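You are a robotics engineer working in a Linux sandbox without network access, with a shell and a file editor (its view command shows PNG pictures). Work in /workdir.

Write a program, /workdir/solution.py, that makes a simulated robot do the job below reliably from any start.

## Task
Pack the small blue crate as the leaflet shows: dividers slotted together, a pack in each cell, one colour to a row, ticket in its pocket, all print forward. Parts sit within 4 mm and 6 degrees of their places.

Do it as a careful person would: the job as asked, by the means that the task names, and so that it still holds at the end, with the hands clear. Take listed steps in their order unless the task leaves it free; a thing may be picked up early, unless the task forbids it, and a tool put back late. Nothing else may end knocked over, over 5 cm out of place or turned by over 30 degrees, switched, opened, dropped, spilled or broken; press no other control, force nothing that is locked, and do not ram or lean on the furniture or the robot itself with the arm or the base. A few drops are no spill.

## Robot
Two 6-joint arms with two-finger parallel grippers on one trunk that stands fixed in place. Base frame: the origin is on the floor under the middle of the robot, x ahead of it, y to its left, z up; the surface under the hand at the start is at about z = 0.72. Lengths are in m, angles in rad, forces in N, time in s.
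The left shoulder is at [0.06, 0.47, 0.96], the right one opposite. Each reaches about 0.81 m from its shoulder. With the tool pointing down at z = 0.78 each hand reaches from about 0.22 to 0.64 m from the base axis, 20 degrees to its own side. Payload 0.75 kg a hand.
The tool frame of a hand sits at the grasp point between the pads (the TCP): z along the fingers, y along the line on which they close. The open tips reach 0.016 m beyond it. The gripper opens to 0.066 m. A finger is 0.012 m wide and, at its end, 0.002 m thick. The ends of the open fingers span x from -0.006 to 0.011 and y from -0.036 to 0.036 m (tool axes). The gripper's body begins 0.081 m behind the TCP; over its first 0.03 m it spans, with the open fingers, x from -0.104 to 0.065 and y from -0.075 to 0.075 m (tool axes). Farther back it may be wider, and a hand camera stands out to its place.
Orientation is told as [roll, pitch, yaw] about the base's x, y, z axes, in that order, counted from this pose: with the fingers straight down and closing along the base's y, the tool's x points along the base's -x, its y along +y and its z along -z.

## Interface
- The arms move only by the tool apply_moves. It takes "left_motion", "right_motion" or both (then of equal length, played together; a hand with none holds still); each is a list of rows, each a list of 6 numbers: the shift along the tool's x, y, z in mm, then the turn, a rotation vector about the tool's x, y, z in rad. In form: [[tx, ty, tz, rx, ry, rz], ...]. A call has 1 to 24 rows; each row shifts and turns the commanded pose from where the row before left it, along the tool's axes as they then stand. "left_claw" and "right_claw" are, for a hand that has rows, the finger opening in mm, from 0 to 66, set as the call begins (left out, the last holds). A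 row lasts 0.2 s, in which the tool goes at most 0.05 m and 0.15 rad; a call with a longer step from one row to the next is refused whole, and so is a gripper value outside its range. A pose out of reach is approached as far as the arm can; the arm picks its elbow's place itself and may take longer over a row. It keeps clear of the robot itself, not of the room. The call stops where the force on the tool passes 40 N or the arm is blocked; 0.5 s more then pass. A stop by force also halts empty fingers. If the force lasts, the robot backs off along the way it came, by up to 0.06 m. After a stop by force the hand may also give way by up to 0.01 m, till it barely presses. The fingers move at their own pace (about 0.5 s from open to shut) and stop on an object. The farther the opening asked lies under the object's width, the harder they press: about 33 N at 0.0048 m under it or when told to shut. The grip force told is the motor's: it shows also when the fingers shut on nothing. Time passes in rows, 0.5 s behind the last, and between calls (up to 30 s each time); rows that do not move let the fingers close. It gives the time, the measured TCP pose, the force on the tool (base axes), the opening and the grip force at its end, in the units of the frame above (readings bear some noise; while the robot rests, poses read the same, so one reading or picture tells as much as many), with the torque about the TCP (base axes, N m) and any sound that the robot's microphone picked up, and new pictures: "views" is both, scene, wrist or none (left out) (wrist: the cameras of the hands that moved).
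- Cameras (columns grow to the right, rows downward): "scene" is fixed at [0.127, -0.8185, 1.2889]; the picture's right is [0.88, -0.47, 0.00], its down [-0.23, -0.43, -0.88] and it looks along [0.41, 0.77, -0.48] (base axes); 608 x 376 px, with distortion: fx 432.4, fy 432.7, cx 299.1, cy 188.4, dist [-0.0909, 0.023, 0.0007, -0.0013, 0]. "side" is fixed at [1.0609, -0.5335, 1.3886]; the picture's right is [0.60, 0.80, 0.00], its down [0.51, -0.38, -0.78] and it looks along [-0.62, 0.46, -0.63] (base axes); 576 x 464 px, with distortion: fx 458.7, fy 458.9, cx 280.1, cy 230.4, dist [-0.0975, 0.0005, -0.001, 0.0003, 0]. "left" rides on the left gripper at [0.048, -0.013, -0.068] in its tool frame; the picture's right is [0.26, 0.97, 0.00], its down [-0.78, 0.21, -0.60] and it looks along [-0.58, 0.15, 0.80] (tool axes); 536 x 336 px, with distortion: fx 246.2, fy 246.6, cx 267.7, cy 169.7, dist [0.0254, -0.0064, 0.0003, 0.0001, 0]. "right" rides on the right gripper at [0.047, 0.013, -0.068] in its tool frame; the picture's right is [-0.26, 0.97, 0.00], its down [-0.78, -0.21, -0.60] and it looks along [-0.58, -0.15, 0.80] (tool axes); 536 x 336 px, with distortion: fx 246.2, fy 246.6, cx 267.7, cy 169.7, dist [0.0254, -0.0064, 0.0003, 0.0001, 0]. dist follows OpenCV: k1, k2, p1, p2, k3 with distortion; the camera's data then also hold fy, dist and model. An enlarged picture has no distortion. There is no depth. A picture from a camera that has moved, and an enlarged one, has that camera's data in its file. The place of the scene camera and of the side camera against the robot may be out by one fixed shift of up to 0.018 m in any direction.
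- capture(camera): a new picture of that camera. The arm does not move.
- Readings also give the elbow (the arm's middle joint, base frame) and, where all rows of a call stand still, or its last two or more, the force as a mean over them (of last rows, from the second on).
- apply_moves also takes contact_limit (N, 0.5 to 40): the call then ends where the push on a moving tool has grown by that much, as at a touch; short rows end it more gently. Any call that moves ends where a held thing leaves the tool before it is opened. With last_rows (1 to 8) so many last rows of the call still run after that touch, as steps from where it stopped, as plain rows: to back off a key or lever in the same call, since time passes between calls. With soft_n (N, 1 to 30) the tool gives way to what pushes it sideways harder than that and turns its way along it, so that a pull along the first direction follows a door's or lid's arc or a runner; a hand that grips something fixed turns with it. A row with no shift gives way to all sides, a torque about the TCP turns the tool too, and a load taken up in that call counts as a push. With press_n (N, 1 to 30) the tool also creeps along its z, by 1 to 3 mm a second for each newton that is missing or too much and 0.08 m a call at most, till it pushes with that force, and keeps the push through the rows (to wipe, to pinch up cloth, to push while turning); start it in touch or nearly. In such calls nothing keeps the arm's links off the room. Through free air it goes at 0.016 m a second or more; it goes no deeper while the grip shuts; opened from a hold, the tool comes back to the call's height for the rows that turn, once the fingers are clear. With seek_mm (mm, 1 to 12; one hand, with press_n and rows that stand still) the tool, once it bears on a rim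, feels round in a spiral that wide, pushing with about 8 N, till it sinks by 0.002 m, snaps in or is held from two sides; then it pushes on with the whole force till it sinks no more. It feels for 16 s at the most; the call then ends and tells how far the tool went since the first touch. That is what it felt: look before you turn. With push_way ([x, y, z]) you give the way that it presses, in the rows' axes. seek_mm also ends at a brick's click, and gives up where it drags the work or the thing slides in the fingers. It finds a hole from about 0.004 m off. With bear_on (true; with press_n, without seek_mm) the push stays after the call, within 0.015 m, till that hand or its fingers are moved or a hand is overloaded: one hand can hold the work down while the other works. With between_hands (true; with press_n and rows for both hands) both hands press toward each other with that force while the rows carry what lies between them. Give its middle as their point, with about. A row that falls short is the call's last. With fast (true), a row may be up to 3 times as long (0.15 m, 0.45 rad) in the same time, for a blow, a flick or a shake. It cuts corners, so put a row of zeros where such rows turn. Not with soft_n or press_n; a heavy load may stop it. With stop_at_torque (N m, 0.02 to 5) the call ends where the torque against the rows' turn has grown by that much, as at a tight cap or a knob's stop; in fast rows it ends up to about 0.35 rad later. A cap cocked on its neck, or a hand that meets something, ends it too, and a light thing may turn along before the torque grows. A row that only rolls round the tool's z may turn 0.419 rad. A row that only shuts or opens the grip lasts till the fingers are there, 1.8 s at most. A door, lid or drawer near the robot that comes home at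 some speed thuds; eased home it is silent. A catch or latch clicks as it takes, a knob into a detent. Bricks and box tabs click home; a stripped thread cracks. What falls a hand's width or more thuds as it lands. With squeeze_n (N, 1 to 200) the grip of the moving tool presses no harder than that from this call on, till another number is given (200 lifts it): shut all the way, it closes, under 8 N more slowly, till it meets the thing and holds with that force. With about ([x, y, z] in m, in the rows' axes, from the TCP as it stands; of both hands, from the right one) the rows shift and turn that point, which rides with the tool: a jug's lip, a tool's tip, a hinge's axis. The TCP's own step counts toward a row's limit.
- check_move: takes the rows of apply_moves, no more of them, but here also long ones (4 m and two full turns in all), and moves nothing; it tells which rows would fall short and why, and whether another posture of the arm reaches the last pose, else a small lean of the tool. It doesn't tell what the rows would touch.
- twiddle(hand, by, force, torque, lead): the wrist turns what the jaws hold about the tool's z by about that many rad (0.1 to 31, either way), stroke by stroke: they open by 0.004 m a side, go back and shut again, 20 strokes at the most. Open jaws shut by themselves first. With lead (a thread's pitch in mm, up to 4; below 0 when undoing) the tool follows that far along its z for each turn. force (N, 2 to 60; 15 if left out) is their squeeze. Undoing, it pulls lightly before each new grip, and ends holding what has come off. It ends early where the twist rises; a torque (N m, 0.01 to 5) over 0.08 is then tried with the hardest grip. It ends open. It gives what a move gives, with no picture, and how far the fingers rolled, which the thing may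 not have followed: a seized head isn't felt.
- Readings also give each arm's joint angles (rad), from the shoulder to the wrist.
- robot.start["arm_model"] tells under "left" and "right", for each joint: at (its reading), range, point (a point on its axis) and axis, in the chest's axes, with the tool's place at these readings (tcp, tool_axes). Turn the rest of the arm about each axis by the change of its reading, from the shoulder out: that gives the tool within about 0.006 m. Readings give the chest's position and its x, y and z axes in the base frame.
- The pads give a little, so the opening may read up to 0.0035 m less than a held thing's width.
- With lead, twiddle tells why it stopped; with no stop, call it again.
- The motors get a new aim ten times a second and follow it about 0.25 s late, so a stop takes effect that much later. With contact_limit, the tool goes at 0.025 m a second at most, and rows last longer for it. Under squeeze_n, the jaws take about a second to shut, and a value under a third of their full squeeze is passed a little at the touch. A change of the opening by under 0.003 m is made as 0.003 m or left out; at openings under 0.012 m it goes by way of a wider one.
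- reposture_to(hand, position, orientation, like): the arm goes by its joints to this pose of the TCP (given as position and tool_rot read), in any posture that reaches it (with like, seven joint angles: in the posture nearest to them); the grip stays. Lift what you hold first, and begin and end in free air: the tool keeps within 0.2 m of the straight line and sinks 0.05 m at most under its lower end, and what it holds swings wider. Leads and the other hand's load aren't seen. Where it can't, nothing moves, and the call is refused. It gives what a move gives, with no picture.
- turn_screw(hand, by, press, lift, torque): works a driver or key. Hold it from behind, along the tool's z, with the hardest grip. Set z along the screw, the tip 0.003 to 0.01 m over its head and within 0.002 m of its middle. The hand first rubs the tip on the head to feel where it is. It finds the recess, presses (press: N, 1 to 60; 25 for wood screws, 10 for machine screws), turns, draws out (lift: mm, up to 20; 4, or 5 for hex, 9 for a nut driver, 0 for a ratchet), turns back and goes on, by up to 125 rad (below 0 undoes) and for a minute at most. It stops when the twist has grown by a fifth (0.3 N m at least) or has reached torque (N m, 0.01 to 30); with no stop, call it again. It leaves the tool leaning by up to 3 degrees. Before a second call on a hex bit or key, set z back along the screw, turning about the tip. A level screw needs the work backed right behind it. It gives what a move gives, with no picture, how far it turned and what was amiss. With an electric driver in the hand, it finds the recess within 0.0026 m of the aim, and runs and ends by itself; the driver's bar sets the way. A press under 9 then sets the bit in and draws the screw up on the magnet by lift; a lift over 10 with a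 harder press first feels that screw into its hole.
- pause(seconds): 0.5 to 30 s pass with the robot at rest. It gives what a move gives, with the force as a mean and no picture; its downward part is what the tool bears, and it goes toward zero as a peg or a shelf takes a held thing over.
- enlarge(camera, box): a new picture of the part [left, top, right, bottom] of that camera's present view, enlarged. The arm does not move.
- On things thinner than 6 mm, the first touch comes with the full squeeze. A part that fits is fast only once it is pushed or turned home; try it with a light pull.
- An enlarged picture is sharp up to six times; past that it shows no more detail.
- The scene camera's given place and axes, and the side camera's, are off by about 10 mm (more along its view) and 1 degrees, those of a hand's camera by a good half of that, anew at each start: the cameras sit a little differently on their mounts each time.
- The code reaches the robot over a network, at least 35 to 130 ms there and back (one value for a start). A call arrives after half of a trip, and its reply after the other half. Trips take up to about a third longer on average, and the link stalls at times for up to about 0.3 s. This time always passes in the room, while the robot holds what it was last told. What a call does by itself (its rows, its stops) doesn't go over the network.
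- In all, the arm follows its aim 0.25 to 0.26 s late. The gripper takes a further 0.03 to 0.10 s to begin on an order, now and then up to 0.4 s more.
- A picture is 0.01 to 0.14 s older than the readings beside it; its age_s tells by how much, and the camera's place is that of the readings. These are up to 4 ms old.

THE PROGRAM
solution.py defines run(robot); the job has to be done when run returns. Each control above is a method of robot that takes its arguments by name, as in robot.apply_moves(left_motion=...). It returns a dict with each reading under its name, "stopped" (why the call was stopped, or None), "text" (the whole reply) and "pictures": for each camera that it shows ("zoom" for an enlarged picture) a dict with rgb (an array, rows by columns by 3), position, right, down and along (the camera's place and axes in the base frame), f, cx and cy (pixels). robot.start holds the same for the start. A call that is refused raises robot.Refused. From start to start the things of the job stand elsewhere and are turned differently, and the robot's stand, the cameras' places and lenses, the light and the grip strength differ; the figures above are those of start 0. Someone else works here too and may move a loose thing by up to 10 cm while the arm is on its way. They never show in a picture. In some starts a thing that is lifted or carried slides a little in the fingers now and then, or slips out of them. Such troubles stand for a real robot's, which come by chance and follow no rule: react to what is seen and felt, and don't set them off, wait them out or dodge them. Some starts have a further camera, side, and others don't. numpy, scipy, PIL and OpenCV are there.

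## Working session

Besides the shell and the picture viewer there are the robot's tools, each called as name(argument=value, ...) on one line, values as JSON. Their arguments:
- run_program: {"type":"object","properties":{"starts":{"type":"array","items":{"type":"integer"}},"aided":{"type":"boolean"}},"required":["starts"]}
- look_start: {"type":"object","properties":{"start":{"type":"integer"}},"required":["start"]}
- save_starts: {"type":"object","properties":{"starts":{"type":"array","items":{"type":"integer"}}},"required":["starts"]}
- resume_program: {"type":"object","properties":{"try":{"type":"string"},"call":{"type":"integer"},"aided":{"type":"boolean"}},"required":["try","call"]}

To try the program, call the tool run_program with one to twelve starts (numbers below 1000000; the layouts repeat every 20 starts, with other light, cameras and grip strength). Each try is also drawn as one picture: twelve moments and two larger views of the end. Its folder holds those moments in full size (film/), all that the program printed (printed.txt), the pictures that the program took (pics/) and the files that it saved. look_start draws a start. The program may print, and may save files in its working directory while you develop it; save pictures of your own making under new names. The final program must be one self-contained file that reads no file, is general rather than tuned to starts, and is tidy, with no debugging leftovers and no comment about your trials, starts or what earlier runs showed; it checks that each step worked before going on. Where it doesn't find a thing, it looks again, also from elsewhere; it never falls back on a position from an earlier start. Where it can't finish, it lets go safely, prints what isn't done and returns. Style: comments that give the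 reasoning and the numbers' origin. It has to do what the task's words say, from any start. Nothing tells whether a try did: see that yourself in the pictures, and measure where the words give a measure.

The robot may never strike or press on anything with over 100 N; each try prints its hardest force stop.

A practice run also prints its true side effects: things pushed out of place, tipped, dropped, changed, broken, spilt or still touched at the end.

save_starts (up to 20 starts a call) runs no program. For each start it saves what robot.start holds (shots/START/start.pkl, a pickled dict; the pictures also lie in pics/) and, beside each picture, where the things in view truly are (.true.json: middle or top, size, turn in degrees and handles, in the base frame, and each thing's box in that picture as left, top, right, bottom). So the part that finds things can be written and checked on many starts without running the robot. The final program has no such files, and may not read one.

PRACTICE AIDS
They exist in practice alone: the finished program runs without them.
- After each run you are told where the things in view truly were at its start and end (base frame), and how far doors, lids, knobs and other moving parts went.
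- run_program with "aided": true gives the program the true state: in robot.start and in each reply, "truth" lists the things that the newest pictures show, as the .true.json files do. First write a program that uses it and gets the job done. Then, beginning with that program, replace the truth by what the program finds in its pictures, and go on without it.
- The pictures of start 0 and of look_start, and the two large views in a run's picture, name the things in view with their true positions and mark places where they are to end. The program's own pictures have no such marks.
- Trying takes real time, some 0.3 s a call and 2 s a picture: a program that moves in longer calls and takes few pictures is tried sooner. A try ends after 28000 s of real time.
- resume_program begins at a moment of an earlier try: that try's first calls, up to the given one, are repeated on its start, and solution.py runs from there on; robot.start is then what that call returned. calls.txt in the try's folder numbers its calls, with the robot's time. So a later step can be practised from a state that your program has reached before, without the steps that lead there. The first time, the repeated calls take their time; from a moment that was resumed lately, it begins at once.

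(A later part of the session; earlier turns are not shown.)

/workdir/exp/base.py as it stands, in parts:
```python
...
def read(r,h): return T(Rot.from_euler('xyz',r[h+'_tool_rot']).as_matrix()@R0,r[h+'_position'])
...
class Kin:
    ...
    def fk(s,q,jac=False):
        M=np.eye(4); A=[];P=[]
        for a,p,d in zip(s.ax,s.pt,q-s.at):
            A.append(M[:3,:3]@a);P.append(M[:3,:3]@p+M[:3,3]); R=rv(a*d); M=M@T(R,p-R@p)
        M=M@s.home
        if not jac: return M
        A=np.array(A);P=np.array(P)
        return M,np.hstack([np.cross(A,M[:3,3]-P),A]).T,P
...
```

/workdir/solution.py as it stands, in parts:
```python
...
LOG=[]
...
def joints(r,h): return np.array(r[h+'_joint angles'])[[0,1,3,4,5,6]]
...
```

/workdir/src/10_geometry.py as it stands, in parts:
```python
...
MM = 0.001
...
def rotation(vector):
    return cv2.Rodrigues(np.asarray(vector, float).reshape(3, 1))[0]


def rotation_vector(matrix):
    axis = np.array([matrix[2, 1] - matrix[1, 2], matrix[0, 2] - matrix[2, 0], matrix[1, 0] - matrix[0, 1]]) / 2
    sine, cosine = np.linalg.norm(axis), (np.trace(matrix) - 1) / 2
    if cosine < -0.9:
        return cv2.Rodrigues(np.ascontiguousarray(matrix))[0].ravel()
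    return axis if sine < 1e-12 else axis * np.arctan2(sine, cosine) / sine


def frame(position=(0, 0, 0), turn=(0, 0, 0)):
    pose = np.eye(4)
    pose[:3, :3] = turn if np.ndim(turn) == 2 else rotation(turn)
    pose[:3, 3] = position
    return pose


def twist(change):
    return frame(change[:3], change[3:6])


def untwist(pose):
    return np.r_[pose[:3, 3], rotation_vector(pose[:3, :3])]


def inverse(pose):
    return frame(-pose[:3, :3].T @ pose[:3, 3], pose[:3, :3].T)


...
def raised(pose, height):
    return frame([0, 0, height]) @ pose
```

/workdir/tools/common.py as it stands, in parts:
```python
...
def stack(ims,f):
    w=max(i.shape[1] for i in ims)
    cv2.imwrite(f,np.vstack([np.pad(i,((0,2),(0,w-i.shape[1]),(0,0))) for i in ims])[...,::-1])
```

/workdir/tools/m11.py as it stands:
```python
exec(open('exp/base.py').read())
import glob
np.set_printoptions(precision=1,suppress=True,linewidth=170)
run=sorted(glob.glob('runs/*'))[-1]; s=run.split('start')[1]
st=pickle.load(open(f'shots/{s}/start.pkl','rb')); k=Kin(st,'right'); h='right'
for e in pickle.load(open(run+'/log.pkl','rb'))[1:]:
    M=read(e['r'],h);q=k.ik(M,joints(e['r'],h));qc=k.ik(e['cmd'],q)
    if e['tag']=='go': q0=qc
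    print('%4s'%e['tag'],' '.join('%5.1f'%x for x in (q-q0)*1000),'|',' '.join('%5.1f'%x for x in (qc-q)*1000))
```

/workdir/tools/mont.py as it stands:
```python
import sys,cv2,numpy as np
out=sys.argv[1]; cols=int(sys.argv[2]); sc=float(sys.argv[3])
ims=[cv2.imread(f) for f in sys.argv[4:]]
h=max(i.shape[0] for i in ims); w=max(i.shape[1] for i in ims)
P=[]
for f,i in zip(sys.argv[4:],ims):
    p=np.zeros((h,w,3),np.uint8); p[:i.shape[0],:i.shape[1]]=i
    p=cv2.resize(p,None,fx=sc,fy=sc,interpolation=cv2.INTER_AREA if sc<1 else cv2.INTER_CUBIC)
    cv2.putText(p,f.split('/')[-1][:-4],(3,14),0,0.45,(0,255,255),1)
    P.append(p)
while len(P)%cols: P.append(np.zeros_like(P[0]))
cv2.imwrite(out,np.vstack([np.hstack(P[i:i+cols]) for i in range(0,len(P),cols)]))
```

View /workdir/v/a.png

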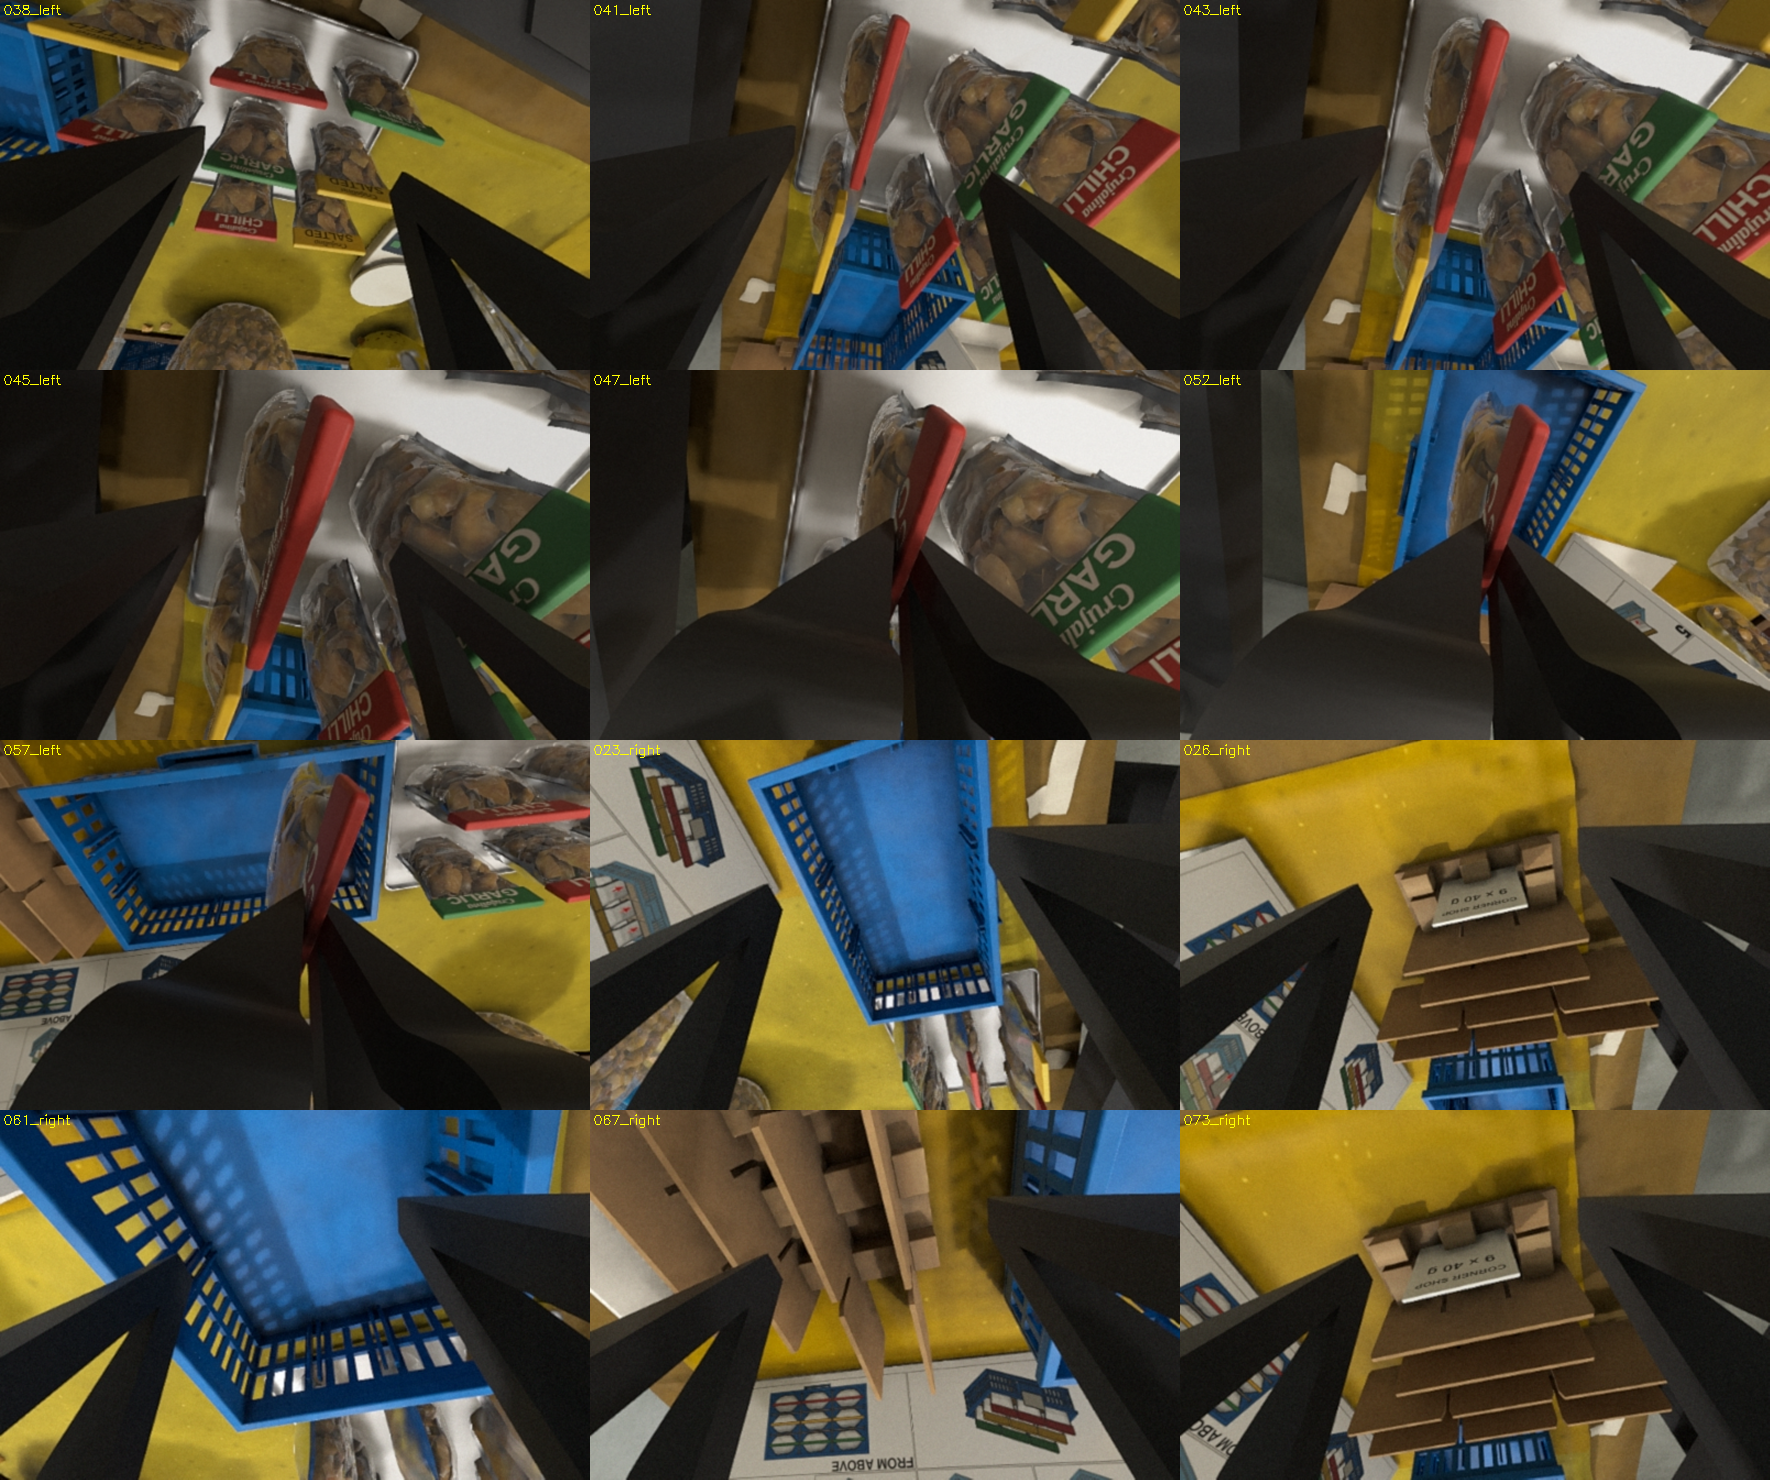

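```bash
cd /workdir && sed -i 's#run=sorted(glob.glob(.runs/\*.))\[-1\]#run="runs/007_start4"#' tools/m11.py && python tools/m11.py | head -37; cat > tools/f1.py <<'E'
exec(open('exp/base.py').read())
np.set_printoptions(precision=1,suppress=True,linewidth=170)
D=pickle.load(open('tools/m8.pkl','rb'))
def grav(K,q):
    M,J,P=K.fk(q,True); A=J[3:].T; tcp=M[:3,3]
    coms=[(1,(P[1]+P[2])/2,.8),(2,(P[2]+P[3])/2,.3),(3,(P[3]+P[4])/2,.4),(5,P[4]+(tcp-P[4])*.4-.012*M[:3,0],.75)]
    return np.array([sum(np.dot(A[j],np.cross(c-P[j],[0,0,-9.81*m])) for k,c,m in coms if k>=j) for j in range(6)])
for run in sorted(set(d['run'] for d in D)):
    st=pickle.load(open(f"shots/{run.split('start')[1]}/start.pkl",'rb'))
    for h in('left','right'):
        K=Kin(st,h); dd=[d for d in D if d['run']==run and d['h']==h]
        q=np.array([d['q'] for d in dd]); e=np.array([d['qc']-d['q'] for d in dd])[1:]*1000; g=np.array([grav(K,x) for x in q])[1:]; dq=np.diff(q,axis=0)
        line=run[9:]+h[0]
        for j in range(6):
            ok=abs(dq[:,j])>.03; s=np.sign(dq[ok,j]); A=np.c_[np.ones(ok.sum()),s,g[ok,j]-g[ok,j].mean()*(j in(1,2))]
            if j in(0,5): A=A[:,:2]
            c=np.linalg.lstsq(A,e[ok,j],rcond=None)[0]; line+=' |'+' '.join('%5.1f'%x for x in c)+' ~%.1f'%np.std(A@c-e[ok,j])
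        print(line)
print(g.mean(0),g.std(0))
E
python tools/f1.py
```

```text
  go   2.6  -0.5  -5.1  -0.1  19.0   2.6 |  -2.6   0.5   5.1   0.1 -19.0  -2.6
wait   3.0   2.3  -9.8  -0.9  18.9   3.1 |  -3.0  -2.3   9.8   0.9 -18.9  -3.1
wait   3.0   2.8 -11.1  -0.9  19.6   3.1 |  -3.0  -2.8  11.1   0.9 -19.6  -3.1
wait   2.7   3.3 -12.3  -0.9  20.4   2.8 |  -2.7  -3.3  12.3   0.9 -20.4  -2.8
wait   2.7   3.8 -13.6  -0.9  21.1   2.8 |  -2.7  -3.8  13.6   0.9 -21.1  -2.8
  60  13.0  24.9 -25.1   8.4  23.8  11.4 |   2.0   5.1  -4.9   6.6  -8.8   3.6
  60  12.9  27.9 -30.6  11.3  26.2  10.9 |   2.1   2.1   0.6   3.7 -11.2   4.1
  60  13.0  28.8 -32.5  11.3  27.2  11.0 |   2.0   1.2   2.5   3.7 -12.2   4.0
  60  13.2  29.0 -33.2  11.3  27.7  11.2 |   1.8   1.0   3.2   3.7 -12.7   3.8
  62  13.9  29.9 -33.9  11.3  27.5  11.9 |   2.1   2.1   1.9   4.7 -11.5   4.1
  64  14.6  30.7 -33.9  11.3  26.7  10.6 |   2.4   3.3  -0.1   5.7  -9.7   6.4
  66  15.1  31.3 -35.3  11.3  27.6  11.1 |   2.9   4.7  -0.7   6.7  -9.6   6.9
  68  16.3  32.0 -35.6  11.3  27.1  12.3 |   2.7   6.0  -2.4   7.7  -8.1   6.7
  70  18.5  38.1 -40.0  13.8  28.7  16.1 |   1.5   1.9  -0.0   6.2  -8.7   3.9
  70  18.5  39.9 -43.5  15.3  31.8  15.8 |   1.5   0.1   3.5   4.7 -11.8   4.2
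  60  17.2  38.5 -41.0  15.2  30.6  14.5 |  -2.2  -8.5  11.0  -0.2 -15.6   0.5
  50  11.1  38.7 -42.3  14.5  34.0  10.6 |  -1.1 -18.7  22.3  -4.5 -24.0  -0.6
  40   8.0  38.2 -31.8   8.1  26.5   8.4 |  -3.0 -28.2  21.8  -3.1 -21.5  -3.4
  35   4.2  37.3 -28.5   8.7  24.8   4.4 |  -1.7 -32.3  23.5  -6.2 -22.3  -1.9
  30   3.0  37.3 -18.3   0.3  19.2   4.5 |  -3.0 -37.3  18.3  -0.3 -19.2  -4.5
  25   0.6  38.0 -18.2  -1.2  19.8   2.4 |  -3.1 -43.0  23.2  -1.3 -22.3  -4.9
  20  -2.5  35.9 -16.9  -2.8  20.8  -2.4 |  -2.5 -45.9  26.9  -2.2 -25.8  -2.6
  15  -3.8  27.9  -7.6  -5.1  16.0  -1.1 |  -3.7 -42.9  22.6  -2.4 -23.5  -6.4
  10  -8.2  16.5   5.9  -5.7   6.8 -12.3 |  -1.8 -36.5  14.1  -4.3 -16.8   2.3
   8  -8.1  16.3   6.6  -6.4   7.0 -12.0 |  -2.9 -38.3  15.4  -4.6 -18.0   1.0
   6 -10.4  13.5   8.2  -5.8   7.5 -14.5 |  -1.6 -37.5  15.8  -6.2 -19.5   2.5
   4 -10.5  13.7   7.8 -10.9   7.0 -15.6 |  -2.5 -39.7  18.2  -2.1 -20.0   2.6
   2 -11.6  11.3  11.9 -12.3   4.0 -15.4 |  -2.4 -39.3  16.1  -1.7 -18.0   1.4
   0 -13.1  11.8   9.9 -12.3   5.5 -14.9 |  -1.9 -41.8  20.1  -2.7 -20.5  -0.1
   0 -13.2  11.3  10.1 -12.3   5.8 -15.0 |  -1.8 -41.3  19.9  -2.7 -20.8  -0.0
   0 -13.3  10.9  10.3 -12.3   6.1 -15.1 |  -1.7 -40.9  19.7  -2.7 -21.1   0.1
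  20  -8.4   9.4   4.7  -7.9  14.4 -12.1 |   3.4 -19.4   5.3   2.9 -19.4   7.1
  30  -1.8  10.3  -2.8  -7.8  16.8  -5.5 |   1.8 -10.3   2.8   7.8 -16.8   5.5
  40   2.3  10.9 -15.9   0.9  24.7   4.1 |   2.7  -0.9   5.9   4.1 -19.7   0.9
  45   5.0  15.1 -20.8   3.8  25.2   6.3 |   2.5  -0.1   5.8   3.7 -17.7   1.2
  50   6.7  18.8 -24.0   5.3  26.2   5.7 |   3.3   1.2   4.0   4.7 -16.2   4.3
  55   9.2  23.2 -28.6   9.0  26.9   7.6 |   3.3   1.8   3.6   3.5 -14.4   4.9
1l | -2.9   3.0 ~3.4 |-15.8  18.8  -3.4 ~4.7 |  3.1   4.4 -87.6 ~7.4 | 12.8   3.4  16.4 ~3.2 |-11.5   2.8  39.2 ~5.3 | -5.6   4.2 ~4.8
1r |  0.0   0.7 ~3.4 | -2.0  16.0  -0.5 ~8.2 |  1.4   6.6  -7.1 ~4.3 | -0.8   2.3  30.2 ~2.9 | -2.9   3.7   3.4 ~3.7 |  0.2   2.0 ~5.9
10l | -3.0   1.1 ~2.3 |-16.0  19.8  -5.3 ~2.1 | -1.6   6.4 -32.3 ~3.9 | 10.1   1.9  -0.5 ~3.4 | -0.5   1.8  -8.5 ~2.8 | -5.0   2.3 ~3.5
10r |  1.1   0.6 ~2.4 |  0.9  21.0  -3.4 ~2.7 | -7.0   8.8 -15.0 ~4.2 |  1.3   1.4  27.2 ~3.0 |  1.8   5.1   6.5 ~3.2 |  0.2   1.0 ~4.1
12l | -5.6   2.2 ~2.3 | -7.9  21.2  -4.6 ~6.3 | -9.3   4.4  31.1 ~8.8 | 14.3   2.1  10.7 ~2.2 |  0.3   3.7  -2.6 ~5.1 | -5.6   2.5 ~3.6
12r | -1.8   1.8 ~2.5 | -0.2  20.1  -6.0 ~2.1 | -5.2   7.4 -24.7 ~4.6 |  3.9   3.1  19.0 ~2.7 |  2.9   5.1   7.3 ~4.3 | -1.5   1.5 ~4.5
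16l | -5.3   2.4 ~2.8 |-15.3  17.6  -1.7 ~3.5 |  1.1   4.9 -10.9 ~5.8 | 15.8   0.8  11.9 ~4.0 |  0.2   1.5 -14.5 ~3.6 | -7.9   3.1 ~5.2
16r | -1.0   2.3 ~2.4 | -6.1  19.5  -5.0 ~5.0 |  3.7   3.0 -45.0 ~8.8 | -0.5   3.8  38.1 ~3.1 | -4.5   3.5  29.7 ~6.6 |  0.9   2.4 ~4.5
4l | -1.7   3.3 ~1.6 |-12.5  21.7  -5.2 ~3.1 |  0.6   5.1 -10.0 ~5.9 |  7.7   4.1   8.1 ~3.5 | -4.7   3.6   7.3 ~5.3 | -2.0   4.4 ~3.8
4r | -0.3   1.1 ~1.9 | -6.9  18.6  -5.5 ~3.5 |  3.0   6.1 -12.6 ~8.0 |  0.6   2.2  22.3 ~2.5 | -4.7   2.8  28.8 ~4.5 | -0.1   3.9 ~4.3
9l | -1.3   2.6 ~2.9 | -7.0  12.0   5.9 ~10.9 | -3.1   4.5 -33.1 ~10.4 |  6.6   3.3  14.1 ~2.4 |  1.3   1.0  -4.0 ~7.1 | -2.0   3.3 ~3.9
9r | -0.1   2.8 ~5.2 |  1.0  23.0  -9.2 ~7.5 | -3.0   5.9  46.3 ~9.2 | -1.9   3.6  27.5 ~3.1 |  1.7   3.7 -12.0 ~5.1 | -1.4   1.0 ~5.8
[0.  5.6 3.4 0.  0.  0. ] [0.  1.1 0.1 0.1 0.1 0. ]
```

```bash
cd /workdir && python -c "import cv2;print(cv2.__version__, hasattr(cv2,'createLineSegmentDetector'))" && cat > src/20_arm.py <<'E'

# ---------------------------------------------------------------------------
# Arms
# ---------------------------------------------------------------------------

JOINTS = [0, 1, 3, 4, 5, 6]     # the third entry of the robot's joint lists is no joint
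ROWS_PER_CALL = 24
FAST, SLOW, CREEP = 45 * MM, 12 * MM, 3 * MM        # length of a row
TURN_PER_METRE = 3.0            # the robot's limits for a row: 0.15 rad to 0.05 m
ELBOW_RESERVE = 12 * MM         # the wrist stays this far inside full stretch, where it can't be steered
JOINT_RESERVE = 0.08            # room to each joint's stop for the lead of the command


class Arm:
    """One arm: its kinematics, its calibration and moves that allow for the friction of its joints.

    Angles are those of a right arm; the left one is its mirror image.
    """

    def __init__(self, link, side):
        start = link.robot.start
        model = start["arm_model"][side]
        points = np.array(model["point"])
        upper = points[3] - points[1]
        self.link, self.side = link, side
        self.shoulder = points[1] + start["chest position"]
        self.upper, self.fore = np.linalg.norm(upper), np.linalg.norm(points[5] - points[3])
        self.hand = np.linalg.norm(model["tcp"] - points[5])
        self.crank = np.arccos(upper[2] / self.upper) - model["at"][1]
        mirror = np.sign(model["axis"][0][2])
        self.signs = np.array([mirror, 1, 1, mirror, 1, mirror])
        self.limits = np.sort(np.array(model["range"])[JOINTS] * self.signs[:, None])
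        # The hands are sent straight down at the start; what is read beyond that is sag.
        self.command = frame(start[side + "_position"], np.round(self.read_pose()[:3, :3]))
        self.lead_errors = np.zeros((2, 6))

    def forward(self, q):
        """The tool's pose at these joint angles, as the motors reckon it."""
        upper = rotation([0, 0, q[0]]) @ rotation([0, q[1] + self.crank, 0])
        fore = upper @ rotation([0, q[2] - self.crank, 0])
        hand = fore @ rotation([0, 0, q[3]]) @ rotation([0, q[4], 0]) @ rotation([0, 0, q[5]])
        return frame(self.shoulder + self.upper * upper[:, 2] + self.fore * fore[:, 2] + self.hand * hand[:, 2], hand)

    def backward(self, poses):
        """Joint angles for an array of such poses, and whether each is within reach."""
        reach = poses[..., :3, 3] - self.hand * poses[..., :3, 2] - self.shoulder
        wanted = np.linalg.norm(reach, axis=-1)
        span = np.clip(wanted, 0.05, self.upper + self.fore - ELBOW_RESERVE / 3)
        heading = np.arctan2(reach[..., 1], reach[..., 0])
        slope = np.arccos(reach[..., 2] / wanted)
        upper = slope - np.arccos((self.upper ** 2 + span ** 2 - self.fore ** 2) / (2 * self.upper * span))
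        fore = slope + np.arccos((self.fore ** 2 + span ** 2 - self.upper ** 2) / (2 * self.fore * span))
        x, y, z = (poses[..., row, :3] for row in range(3))
        cos, sin = np.cos(heading)[..., None], np.sin(heading)[..., None]
        x, y = cos * x + sin * y, cos * y - sin * x
        cos, sin = np.cos(fore)[..., None], np.sin(fore)[..., None]
        x, z = cos * x - sin * z, cos * z + sin * x
        q = np.stack([heading, upper - self.crank, fore - upper + self.crank, np.arctan2(y[..., 2], x[..., 2]),
                      np.arccos(np.clip(z[..., 2], -1, 1)), np.arctan2(z[..., 1], -z[..., 0])], -1)
        inside = (q > self.limits[:, 0] + JOINT_RESERVE) & (q < self.limits[:, 1] - JOINT_RESERVE)
        # A nearly straight wrist, or a forearm rolled on its back, would swing round on the way.
        steady = (q[..., 4] > 0.35) & (abs(q[..., 3]) < 1.4)
        return q, inside.all(-1) & steady & (wanted < self.upper + self.fore - ELBOW_RESERVE)

    def read_pose(self):
        roll, pitch, yaw = self.link.reply[self.side + "_tool_rot"]
        turn = rotation([0, 0, yaw]) @ rotation([0, pitch, 0]) @ rotation([roll, 0, 0])
        return frame(self.link.reply[self.side + "_position"], turn) @ DOWN

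    def angles(self):
        return self.backward(self.read_pose())[0]

    def lead(self, q, direction):
        """How far the command has to be ahead of joints that move up (1) or down (-1), or hold still (0).

        Measured by stepping each joint to and fro; the shoulder's share grows with the arm's lever.
        """
        lever = np.linalg.norm((self.forward(q)[:3, 3] - self.shoulder)[:2])
        sag = np.array([0, -0.045 * (lever - 0.15), 0.011, 0, -0.017, 0])
        friction = np.array([0.0025, 0.008 + 0.025 * lever, 0.007, 0.003, 0.004, 0.003])
        up = (1 + direction) / 2
        return sag + friction * direction + (1 - up) * self.lead_errors[0] + up * self.lead_errors[1]

    def follow(self, path, learn=True, rest=4, hold=True, **options):
        """Take the joints through these angles and leave them at rest in the middle of their friction."""
        last, commands = self.angles(), []
        direction = np.zeros(6)
        for q in path:
            moving = abs(q - last) > 0.0007
            direction, last = np.where(moving, np.sign(q - last), direction), np.where(moving, q, last)
            commands.append(self.forward(q + self.lead(q, direction)))
        commands += commands[-1:] * rest
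        if hold: commands += [self.forward(path[-1] + self.lead(path[-1], 0 * direction))]
        self.send(commands, **options)
        if learn:
            miss = np.clip(path[-1] - self.angles(), -0.015, 0.015)
            self.lead_errors += GAIN * miss * [direction < 0, direction > 0]

    def send(self, commands, **options):
        rows = []
        for goal in commands:
            change = untwist(inverse(self.command) @ goal)
            for left in range(int(max(np.linalg.norm(change[:3]) / 0.049, np.linalg.norm(change[3:]) / 0.148)) + 1, 0, -1):
                change = untwist(inverse(self.command) @ goal) / left
                rows.append([*map(float, change[:3] / MM), *map(float, change[3:])])
                self.command = self.command @ twist(change)
        for first in range(0, len(rows), ROWS_PER_CALL):
            self.link.call("apply_moves", **{self.side + "_motion": rows[first:first + ROWS_PER_CALL]}, **options)
E
cat > exp/e6.py <<'E'
import pickle
DOWN=np.diag([-1.,1,-1,1]); GAIN=.6
class Link:
    def __init__(s,robot): s.robot=robot; s.reply=robot.start
    def call(s,n,**k):
        s.reply=getattr(s.robot,n)(**k)
        if s.reply['stopped']: print('STOP',s.reply['stopped'])
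        return s.reply
def run(robot):
    L=Link(robot); l=Arm(L,'left'); A=Arm(L,'right'); rng=np.random.default_rng(1); LOG=[]
    def line(A,G,step):
        P=A.read_pose(); d=G[:3,3]-P[:3,3]; w=rotation_vector(G[:3,:3]@P[:3,:3].T); n=int(max(np.linalg.norm(d),np.linalg.norm(w)/3)/step)+1
        return [A.backward(frame(P[:3,3]+d*t,rotation(w*t)@P[:3,:3]))[0] for t in np.arange(1,n+1)/n]
    l.follow(line(l,frame([.3,.5,1.05])@DOWN,FAST))
    for i in range(24):
        while 1:
            G=frame([rng.uniform(.3,.45),rng.uniform(-.3,.0),.9],rotation([0,0,rng.uniform(-.3,1.8)])@rotation([0,rng.uniform(-.3,.1),0]))@DOWN
            if A.backward(raised(G,.05))[1]: break
        mode=i%4
        A.follow(line(A,raised(G,.04),FAST))
        q=A.backward(G)[0]; E=[]
        if mode<3:
            for k in range(6):
                A.follow(line(A,G,SLOW),rest=[4,4,12][mode],hold=mode!=1); E.append(np.r_[A.angles()-q,A.read_pose()[:3,3]-G[:3,3]])
        else:
            A.follow(line(A,G,SLOW)); b=np.zeros(6)
            for k in range(6):
                c=q+A.lead(q,np.zeros(6))+b; f=A.lead(q,np.ones(6))-A.lead(q,np.zeros(6))
                cs=[A.forward(c+s*np.array([1,1,-1,1,1,1])*np.maximum(f+a,0)) for a,s in zip(np.linspace(.012,-.004,24),[1,1,-1,-1]*6)]
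                A.send(cs+[A.forward(c)]); e=A.angles()-q; b-=e*.8; E.append(np.r_[e,A.read_pose()[:3,3]-G[:3,3]])
        for k in range(1,5):
            H=raised(G,-.008*k); A.follow(line(A,H,CREEP),rest=[4,4,12,4][mode],hold=mode!=1); E.append(np.r_[A.angles()-A.backward(H)[0],A.read_pose()[:3,3]-H[:3,3]])
        LOG.append((mode,np.array(E),A.lead_errors.copy()))
    pickle.dump(LOG,open('log.pkl','wb'))
E
cat src/10_geometry.py src/20_arm.py exp/e6.py > solution.py
```

```text
4.12.0 True
```

run_program(starts=[4,25,48])

```text
start 4: the program ran to its end; ended at 802 s after 307 calls; force stops 0; side effects: none; picture: runs/009_start4/film.png
truly, at the start (base frame, m): small crate middle [0.428, -0.103, 0.764], turned -86.0 degrees; long divider middle [0.442, -0.318, 0.765], turned -2.0 degrees; short divider middle [0.438, -0.398, 0.765], turned -2.0 degrees; long divider middle [0.44, -0.358, 0.765], turned -2.0 degrees; short divider middle [0.437, -0.438, 0.765], turned -2.0 degrees; order ticket middle [0.435, -0.479, 0.766], turned -2.0 degrees; garlic pack middle [0.392, 0.241, 0.794], turned -83.0 degrees; garlic pack middle [0.484, 0.146, 0.794], turned -82.0 degrees; garlic pack middle [0.299, 0.336, 0.794], turned -85.0 degrees; salted pack middle [0.454, 0.358, 0.794], turned -79.0 degrees; salted pack middle [0.329, 0.124, 0.794], turned -80.0 degrees; salted pack middle [0.376, 0.347, 0.794], turned -82.0 degrees; chilli pack middle [0.314, 0.23, 0.794], turned -79.0 degrees; chilli pack middle [0.407, 0.135, 0.794], turned -85.0 degrees; chilli pack middle [0.469, 0.252, 0.794], turned -80.0 degrees; flavour tray middle [0.392, 0.241, 0.727], turned -82.0 degrees
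truly, at the end (base frame, m): small crate middle [0.428, -0.103, 0.764], turned -86.0 degrees; long divider middle [0.442, -0.318, 0.765], turned -2.0 degrees; short divider middle [0.438, -0.398, 0.765], turned -2.0 degrees; long divider middle [0.44, -0.358, 0.765], turned -2.0 degrees; short divider middle [0.437, -0.438, 0.765], turned -2.0 degrees; order ticket middle [0.435, -0.479, 0.766], turned -2.0 degrees; garlic pack middle [0.392, 0.241, 0.794], turned -83.0 degrees; garlic pack middle [0.484, 0.146, 0.794], turned -82.0 degrees; garlic pack middle [0.299, 0.336, 0.794], turned -85.0 degrees; salted pack middle [0.454, 0.358, 0.794], turned -79.0 degrees; salted pack middle [0.329, 0.124, 0.794], turned -80.0 degrees; salted pack middle [0.376, 0.347, 0.794], turned -82.0 degrees; chilli pack middle [0.314, 0.23, 0.794], turned -79.0 degrees; chilli pack middle [0.407, 0.135, 0.794], turned -85.0 degrees; chilli pack middle [0.469, 0.252, 0.794], turned -80.0 degrees; divider stand middle [0.438, -0.398, 0.734], turned -92.0 degrees

start 25: the program ran to its end; ended at 811 s after 307 calls; force stops 0; side effects: none; picture: runs/009_start25/film.png
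truly, at the start (base frame, m): small crate middle [0.471, -0.201, 0.764], turned 4.0 degrees; long divider middle [0.512, -0.365, 0.765], turned -8.0 degrees; short divider middle [0.5, -0.444, 0.765], turned -8.0 degrees; long divider middle [0.506, -0.405, 0.765], turned -8.0 degrees; short divider middle [0.494, -0.484, 0.765], turned -8.0 degrees; order ticket middle [0.489, -0.524, 0.766], turned -8.0 degrees; garlic pack middle [0.438, 0.184, 0.794], turned -82.0 degrees; garlic pack middle [0.533, 0.092, 0.794], turned -80.0 degrees; garlic pack middle [0.342, 0.276, 0.794], turned -83.0 degrees; salted pack middle [0.496, 0.303, 0.794], turned -77.0 degrees; salted pack middle [0.379, 0.066, 0.794], turned -79.0 degrees; salted pack middle [0.419, 0.29, 0.794], turned -80.0 degrees; chilli pack middle [0.361, 0.171, 0.794], turned -77.0 degrees; chilli pack middle [0.456, 0.079, 0.794], turned -83.0 degrees; chilli pack middle [0.514, 0.198, 0.794], turned -79.0 degrees; stiff open pouch middle [0.575, 0.71, 0.815], turned -95.0 degrees
truly, at the end (base frame, m): small crate middle [0.471, -0.201, 0.764], turned 4.0 degrees; long divider middle [0.512, -0.365, 0.765], turned -8.0 degrees; short divider middle [0.5, -0.444, 0.765], turned -8.0 degrees; long divider middle [0.506, -0.405, 0.765], turned -8.0 degrees; short divider middle [0.494, -0.484, 0.765], turned -8.0 degrees; order ticket middle [0.489, -0.524, 0.766], turned -8.0 degrees; garlic pack middle [0.438, 0.184, 0.794], turned -82.0 degrees; garlic pack middle [0.533, 0.092, 0.794], turned -80.0 degrees; garlic pack middle [0.342, 0.276, 0.794], turned -83.0 degrees; salted pack middle [0.496, 0.303, 0.794], turned -77.0 degrees; salted pack middle [0.379, 0.066, 0.794], turned -79.0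 degrees; salted pack middle [0.419, 0.29, 0.794], turned -80.0 degrees; chilli pack middle [0.361, 0.171, 0.794], turned -77.0 degrees; chilli pack middle [0.456, 0.079, 0.794], turned -83.0 degrees; chilli pack middle [0.514, 0.198, 0.794], turned -79.0 degrees; divider stand middle [0.5, -0.444, 0.734], turned -98.0 degrees
truly, parts that move: bench scale power button slides from 0 (shut) to 2 (open) mm: -0 at the start, -0 to -0 on the way, -0 at the end

start 48: the program ran to its end; ended at 811 s after 307 calls; force stops 0; side effects: none; picture: runs/009_start48/film.png
truly, at the start (base frame, m): small crate middle [0.469, -0.1, 0.764], turned -89.0 degrees; long divider middle [0.448, -0.324, 0.765], turned -2.0 degrees; short divider middle [0.445, -0.404, 0.765], turned -2.0 degrees; long divider middle [0.447, -0.364, 0.765], turned -2.0 degrees; short divider middle [0.443, -0.444, 0.765], turned -2.0 degrees; order ticket middle [0.442, -0.485, 0.766], turned -2.0 degrees; garlic pack middle [0.393, 0.237, 0.794], turned -83.0 degrees; garlic pack middle [0.486, 0.144, 0.794], turned -81.0 degrees; garlic pack middle [0.299, 0.331, 0.794], turned -84.0 degrees; salted pack middle [0.453, 0.355, 0.794], turned -78.0 degrees; salted pack middle [0.332, 0.119, 0.794], turned -80.0 degrees; salted pack middle [0.376, 0.343, 0.794], turned -81.0 degrees; chilli pack middle [0.316, 0.225, 0.794], turned -78.0 degrees; chilli pack middle [0.409, 0.132, 0.794], turned -84.0 degrees; chilli pack middle [0.47, 0.249, 0.794], turned -80.0 degrees; flavour tray middle [0.393, 0.237, 0.727], turned -81.0 degrees
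truly, at the end (base frame, m): small crate middle [0.469, -0.1, 0.764], turned -89.0 degrees; long divider middle [0.448, -0.324, 0.765], turned -2.0 degrees; short divider middle [0.445, -0.404, 0.765], turned -2.0 degrees; long divider middle [0.447, -0.364, 0.765], turned -2.0 degrees; short divider middle [0.443, -0.444, 0.765], turned -2.0 degrees; order ticket middle [0.442, -0.485, 0.766], turned -2.0 degrees; garlic pack middle [0.393, 0.237, 0.794], turned -83.0 degrees; garlic pack middle [0.486, 0.144, 0.794], turned -81.0 degrees; garlic pack middle [0.299, 0.331, 0.794], turned -84.0 degrees; salted pack middle [0.453, 0.355, 0.794], turned -78.0 degrees; salted pack middle [0.332, 0.119, 0.794], turned -80.0 degrees; salted pack middle [0.376, 0.343, 0.794], turned -81.0 degrees; chilli pack middle [0.316, 0.225, 0.794], turned -78.0 degrees; chilli pack middle [0.409, 0.132, 0.794], turned -84.0 degrees; chilli pack middle [0.47, 0.249, 0.794], turned -80.0 degrees; divider stand middle [0.445, -0.404, 0.734], turned -92.0 degrees
truly, parts that move: bench scale tare button slides from 0 (shut) to 2 (open) mm: -0 at the start, -0 to -0 on the way, -0 at the end
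```

```bash
cd /workdir && cat > tools/f2.py <<'E'
import pickle,glob,numpy as np,sys
np.set_printoptions(precision=1,suppress=True,linewidth=170)
L=[]
for f in sorted(glob.glob(f'runs/{sys.argv[1]}_*/log.pkl')):
    l=pickle.load(open(f,'rb')); L+=l[2:]; print(f,(l[-1][2]*1000).ravel())
for m in sorted(set(l[0] for l in L)):
    E=np.array([l[1] for l in L if l[0]==m])*1000
    print('mode',m)
    for k in (0,1,2,5,6,7,9): print(k,np.sqrt((E[:,k]**2).mean(0)),'hmax %.1f'%np.hypot(E[:,k,6],E[:,k,7]).max())
E
python tools/f2.py 009
```

```text
runs/009_start25/log.pkl [ -2.1   0.7  -5.7  -1.    1.8   1.1   0.4   9.3 -11.3  -3.2   8.1   1.1]
runs/009_start4/log.pkl [  0.3  19.  -25.4  -9.8  16.    7.5   2.   20.8 -28.3  -9.7  16.   10. ]
runs/009_start48/log.pkl [  1.9   6.1 -13.8  -9.6  -0.1  14.    2.4   9.9 -16.1 -12.   11.2  15. ]
mode 0
0 [1.6 3.8 3.8 2.6 2.2 3.8 0.8 1.  1. ] hmax 2.7
1 [1.5 2.7 3.5 2.4 3.1 3.2 0.5 0.8 0.8] hmax 1.8
2 [1.4 1.6 2.2 3.2 2.9 3.  0.5 0.7 0.9] hmax 1.4
5 [0.9 1.3 1.5 2.4 2.2 2.9 0.5 0.5 0.5] hmax 1.2
6 [0.9 1.9 3.5 2.2 3.2 3.7 0.6 0.7 0.6] hmax 1.5
7 [0.9 2.7 3.5 2.4 2.6 3.8 0.8 0.7 0.7] hmax 2.0
9 [1.3 2.2 2.9 3.3 2.8 4.5 0.5 0.8 0.8] hmax 2.1
mode 1
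0 [2.5 3.7 6.8 4.7 6.6 7.3 1.2 0.8 1.6] hmax 2.7
1 [1.7 3.3 2.5 2.9 3.7 4.4 0.7 0.8 1.7] hmax 1.8
2 [1.  2.6 2.8 5.4 3.7 3.5 0.7 0.9 1.9] hmax 2.2
5 [0.8 1.3 4.3 2.1 3.1 4.1 0.6 0.9 1. ] hmax 3.3
6 [1.3 3.  4.4 3.  4.9 3.  0.6 0.7 1.7] hmax 1.5
7 [1.  2.6 4.2 2.7 4.7 2.3 0.6 0.5 0.9] hmax 1.4
9 [0.8 2.5 3.1 2.9 4.3 3.9 0.6 0.5 0.9] hmax 1.8
mode 2
0 [1.4 3.6 4.4 3.6 3.  4.5 0.8 0.8 0.9] hmax 2.0
1 [0.8 1.6 2.6 3.  2.5 3.  0.5 0.6 0.7] hmax 1.7
2 [1.4 2.3 2.1 2.4 2.4 3.1 0.7 0.5 0.7] hmax 2.1
5 [0.9 1.6 1.9 2.5 2.6 3.4 0.5 0.5 0.7] hmax 1.1
6 [0.9 2.8 3.6 2.7 4.3 4.  0.6 0.7 1.1] hmax 1.5
7 [1.3 2.4 2.6 2.2 2.7 3.1 0.7 0.6 0.7] hmax 2.0
9 [1.  2.3 3.4 1.7 3.2 3.3 0.4 0.5 0.6] hmax 1.2
mode 3
0 [1.2 2.9 3.9 2.6 3.6 3.3 0.7 0.6 1.2] hmax 2.3
1 [1.3 2.2 2.3 2.1 3.7 2.6 0.7 0.6 0.9] hmax 1.9
2 [1.5 2.4 2.1 1.7 2.7 2.5 0.7 0.6 0.9] hmax 1.7
5 [1.2 1.7 1.7 2.3 3.3 3.9 0.5 0.6 0.7] hmax 1.8
6 [1.4 4.2 6.1 2.7 6.7 3.4 0.9 0.9 1.3] hmax 2.6
7 [1.5 3.7 3.6 2.3 4.3 4.  0.8 0.7 1.2] hmax 2.9
9 [1.2 2.2 2.6 2.2 3.3 3.1 0.8 0.5 0.8] hmax 2.2
```

```bash
cd /workdir && cat tools/m8.py | head -20; cat > tools/f3.py <<'E'
exec(open('src/10_geometry.py').read()+open('src/20_arm.py').read()+open('exp/e6.py').read())
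import glob,types
np.set_printoptions(precision=2,suppress=True,linewidth=170)
for run in sorted(glob.glob('runs/006_*'))[:3]:
    LOG=pickle.load(open(run+'/log.pkl','rb')); L=Link(types.SimpleNamespace(start=LOG[0]['r']))
    for h in('left','right'):
        L.reply=LOG[0]['r'];A=Arm(L,h); a=[];b=[];c=[]
        for e in LOG[1:]:
            if e['h']==h and e['pics']:
                L.reply=e['r']; p=e['pics'][0]; U,_,V=np.linalg.svd(np.column_stack([p['right'],p['down'],p['along']])); C=frame(p['position'],U@V)
                qj=np.array(e['r'][h+'_joint angles'])[JOINTS]*A.signs
                a.append(untwist(inverse(A.forward(qj))@C)); b.append(untwist(inverse(A.read_pose())@C)); c.append(untwist(inverse(A.read_pose())@A.forward(qj)))
        print(h,'cam-vs-joints',np.std(a,0)*1000,'cam-vs-pose',np.std(b,0)*1000,'pose-vs-joints',np.std(c,0)*1000)
print(e['r']['text'][:900]); print(e['r']['left_joint angles'],e['r']['left_tool_rot'])
E
python tools/f3.py
```

```text
exec(open('exp/base.py').read())
from proto import *
D=[d for d in pickle.load(open('tools/m5.pkl','rb')) if d['q']>.4 and d['p']['box'] is None and d['p']['cam'] in('left','right') and d['run'][2]=='6']
out=[]
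for run in sorted(set(d['run'] for d in D)):
    st=pickle.load(open(f"shots/{run.split('start')[1]}/start.pkl",'rb'))
    for h in('right','left'):
        K=Kin(st,h); dd=[d for d in D if d['run']==run and d['p']['cam']==h]
        Xs=[inverse(read(d['r'],h))@View(d['p']).told for d in dd]
        xs=np.array([untwist(inverse(Xs[0])@x) for x in Xs]); X=Xs[0]@twist(xs.mean(0))
        if run=='006_start4': print(h,sh(X),xs.std(0)*1000)
        for d in dd:
            tool=View(d['p']).told@inverse(X); q=K.ik(tool,joints(d['r'],h)); true=d['C']@inverse(d['M'])@inverse(X)
            qc=K.ik(d['cmd'],q); qt=K.ik(true,q)
            if run=='006_start4' and h=='right': print(d['tag'],q.round(2),((true[:3,3]-tool[:3,3])*1000).round(1),np.degrees(lg(true[:3,:3]@tool[:3,:3].T)).round(2),((q-qc)*1000).round())
            out.append(dict(run=run,h=h,q=q,qc=qc,X=X,M=d['M'],C=d['C'],tag=d['tag'],i=d['i'],tool=tool))
pickle.dump(out,open('tools/m8.pkl','wb'))
left cam-vs-joints [0.3  0.34 0.36 1.   1.46 0.95] cam-vs-pose [0.22 0.28 0.18 0.92 1.18 0.65] pose-vs-joints [0.27 0.35 0.32 0.9  0.91 1.19]
right cam-vs-joints [0.49 0.47 0.31 1.55 1.17 0.92] cam-vs-pose [0.47 0.36 0.23 1.52 1.24 0.69] pose-vs-joints [0.28 0.3  0.26 0.63 0.94 1.02]
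left cam-vs-joints [ 7.66 12.01  2.98  0.82  1.17  0.79] cam-vs-pose [0.5  0.48 0.22 0.86 0.78 0.72] pose-vs-joints [ 7.44 11.86  2.99  1.09  0.75  0.9 ]
right cam-vs-joints [0.57 0.69 0.34 1.31 1.   0.84] cam-vs-pose [0.59 0.54 0.23 1.1  0.79 0.61] pose-vs-joints [0.23 0.3  0.32 1.01 1.13 0.97]
left cam-vs-joints [0.49 0.41 0.32 1.36 1.32 1.13] cam-vs-pose [0.4  0.37 0.13 1.22 0.87 0.57] pose-vs-joints [0.27 0.22 0.32 1.14 0.99 1.2 ]
right cam-vs-joints [0.38 0.41 0.46 1.04 1.43 0.89] cam-vs-pose [0.42 0.32 0.24 0.81 1.22 0.8 ] pose-vs-joints [0.28 0.31 0.36 1.1  0.97 0.99]
time_s: 115.2
left_position: [0.2994, 0.4997, 1.049]
left_tool_rot: [-0.007, 0.0, -0.005]
left_contact_force: [3.4, 0.8, 0.9]
left_moment: [0.01, -0.03, 0.05]
left_grip_width: 0.066
left_grip_force: 0.1
left_joint angles: [-0.129, -0.387, 0.0, 1.997, 0.007, 1.534, -0.136]
left_elbow: [0.0019, 0.4632, 1.2598]
right_position: [0.2982, -0.4992, 1.0473]
right_tool_rot: [0.022, -0.003, -0.002]
right_contact_force: [-0.2, -0.3, 0.6]
right_moment: [0.01, 0.05, -0.04]
right_grip_width: 0.066
right_grip_force: 0.2
right_joint angles: [-0.141, -0.393, 0.0, 2.007, 0.023, 1.527, -0.141]
right_elbow: [0.0009, -0.462, 1.2601]
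left joints allow a turn about the tool's z of: [2.793, -3.142]
chest position: [-0.0, -0.0, 0.9601]
chest axes: [[1.0, 0.0, 0.0], [0.0, 1.0, 0.0], [0.0, 0.0, 1.0]]
[-0.129, -0.387, 0.0, 1.997, 0.007, 1.534, -0.136] [-0.007, 0.0, -0.005]
```

```bash
cd /workdir && python - <<'E'
import pickle,numpy as np,cv2
for s in range(0,20):
    d=pickle.load(open(f'shots/{s}/start.pkl','rb')); o=[]
    for h,poly in(('left',[[0,175],[150,150],[50,330],[0,330]]),('right',[[535,110],[400,110],[490,260],[535,300]])):
        im=d['pictures'][h]['rgb'].astype(int); m=np.zeros(im.shape[:2],np.uint8); cv2.fillPoly(m,[np.array(poly)],1); c=im[m>0]
        k=np.argsort(c.sum(1)); o+=[c[k[int(len(k)*.8):int(len(k)*.88)]].mean(0).round(),c[k[:len(k)//5]].mean(0).round()]
    print(s,*o)
E
python tools/mont.py v/a.png 4 0.8 $(for s in 0 1 3 6 10 12 14 16; do ls shots/$s/pics/*left.png shots/$s/pics/*right.png; done)
```

```text
0 [26. 26. 20.] [ 9. 10.  9.] [35. 33. 29.] [23. 22. 19.]
1 [42. 40. 32.] [14. 15. 13.] [37. 36. 29.] [20. 20. 19.]
2 [35. 32. 23.] [12. 12. 10.] [28. 30. 29.] [17. 18. 17.]
3 [89. 85. 56.] [12. 15. 14.] [109. 105.  69.] [26. 27. 23.]
4 [51. 49. 31.] [10. 12. 11.] [29. 31. 30.] [17. 19. 18.]
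5 [36. 35. 29.] [11. 12. 11.] [54. 48. 46.] [31. 32. 30.]
6 [35. 33. 26.] [13. 13. 11.] [41. 39. 33.] [28. 27. 24.]
7 [33. 33. 23.] [13. 15. 15.] [90. 81. 56.] [20. 19. 16.]
8 [30. 29. 22.] [13. 14. 13.] [37. 37. 32.] [26. 26. 24.]
9 [29. 26. 18.] [11. 11.  9.] [54. 51. 43.] [34. 33. 27.]
10 [34. 33. 27.] [14. 16. 15.] [56. 57. 51.] [35. 36. 33.]
11 [37. 34. 27.] [15. 16. 14.] [60. 72. 81.] [29. 29. 25.]
12 [38. 37. 32.] [14. 16. 16.] [136. 130.  70.] [28. 29. 28.]
13 [35. 34. 28.] [15. 17. 16.] [31. 33. 32.] [20. 21. 20.]
14 [27. 24. 17.] [11. 10.  8.] [28. 27. 24.] [18. 17. 15.]
15 [55. 48. 37.] [23. 21. 18.] [42. 40. 37.] [23. 23. 22.]
16 [44. 41. 31.] [13. 13. 11.] [42. 42. 38.] [24. 25. 23.]
17 [31. 26. 19.] [10.  9.  7.] [38. 32. 25.] [27. 22. 18.]
18 [27. 24. 17.] [11. 11.  8.] [130. 109.  82.] [20. 20. 17.]
19 [30. 29. 24.] [10. 11. 11.] [34. 31. 27.] [15. 15. 14.]
```

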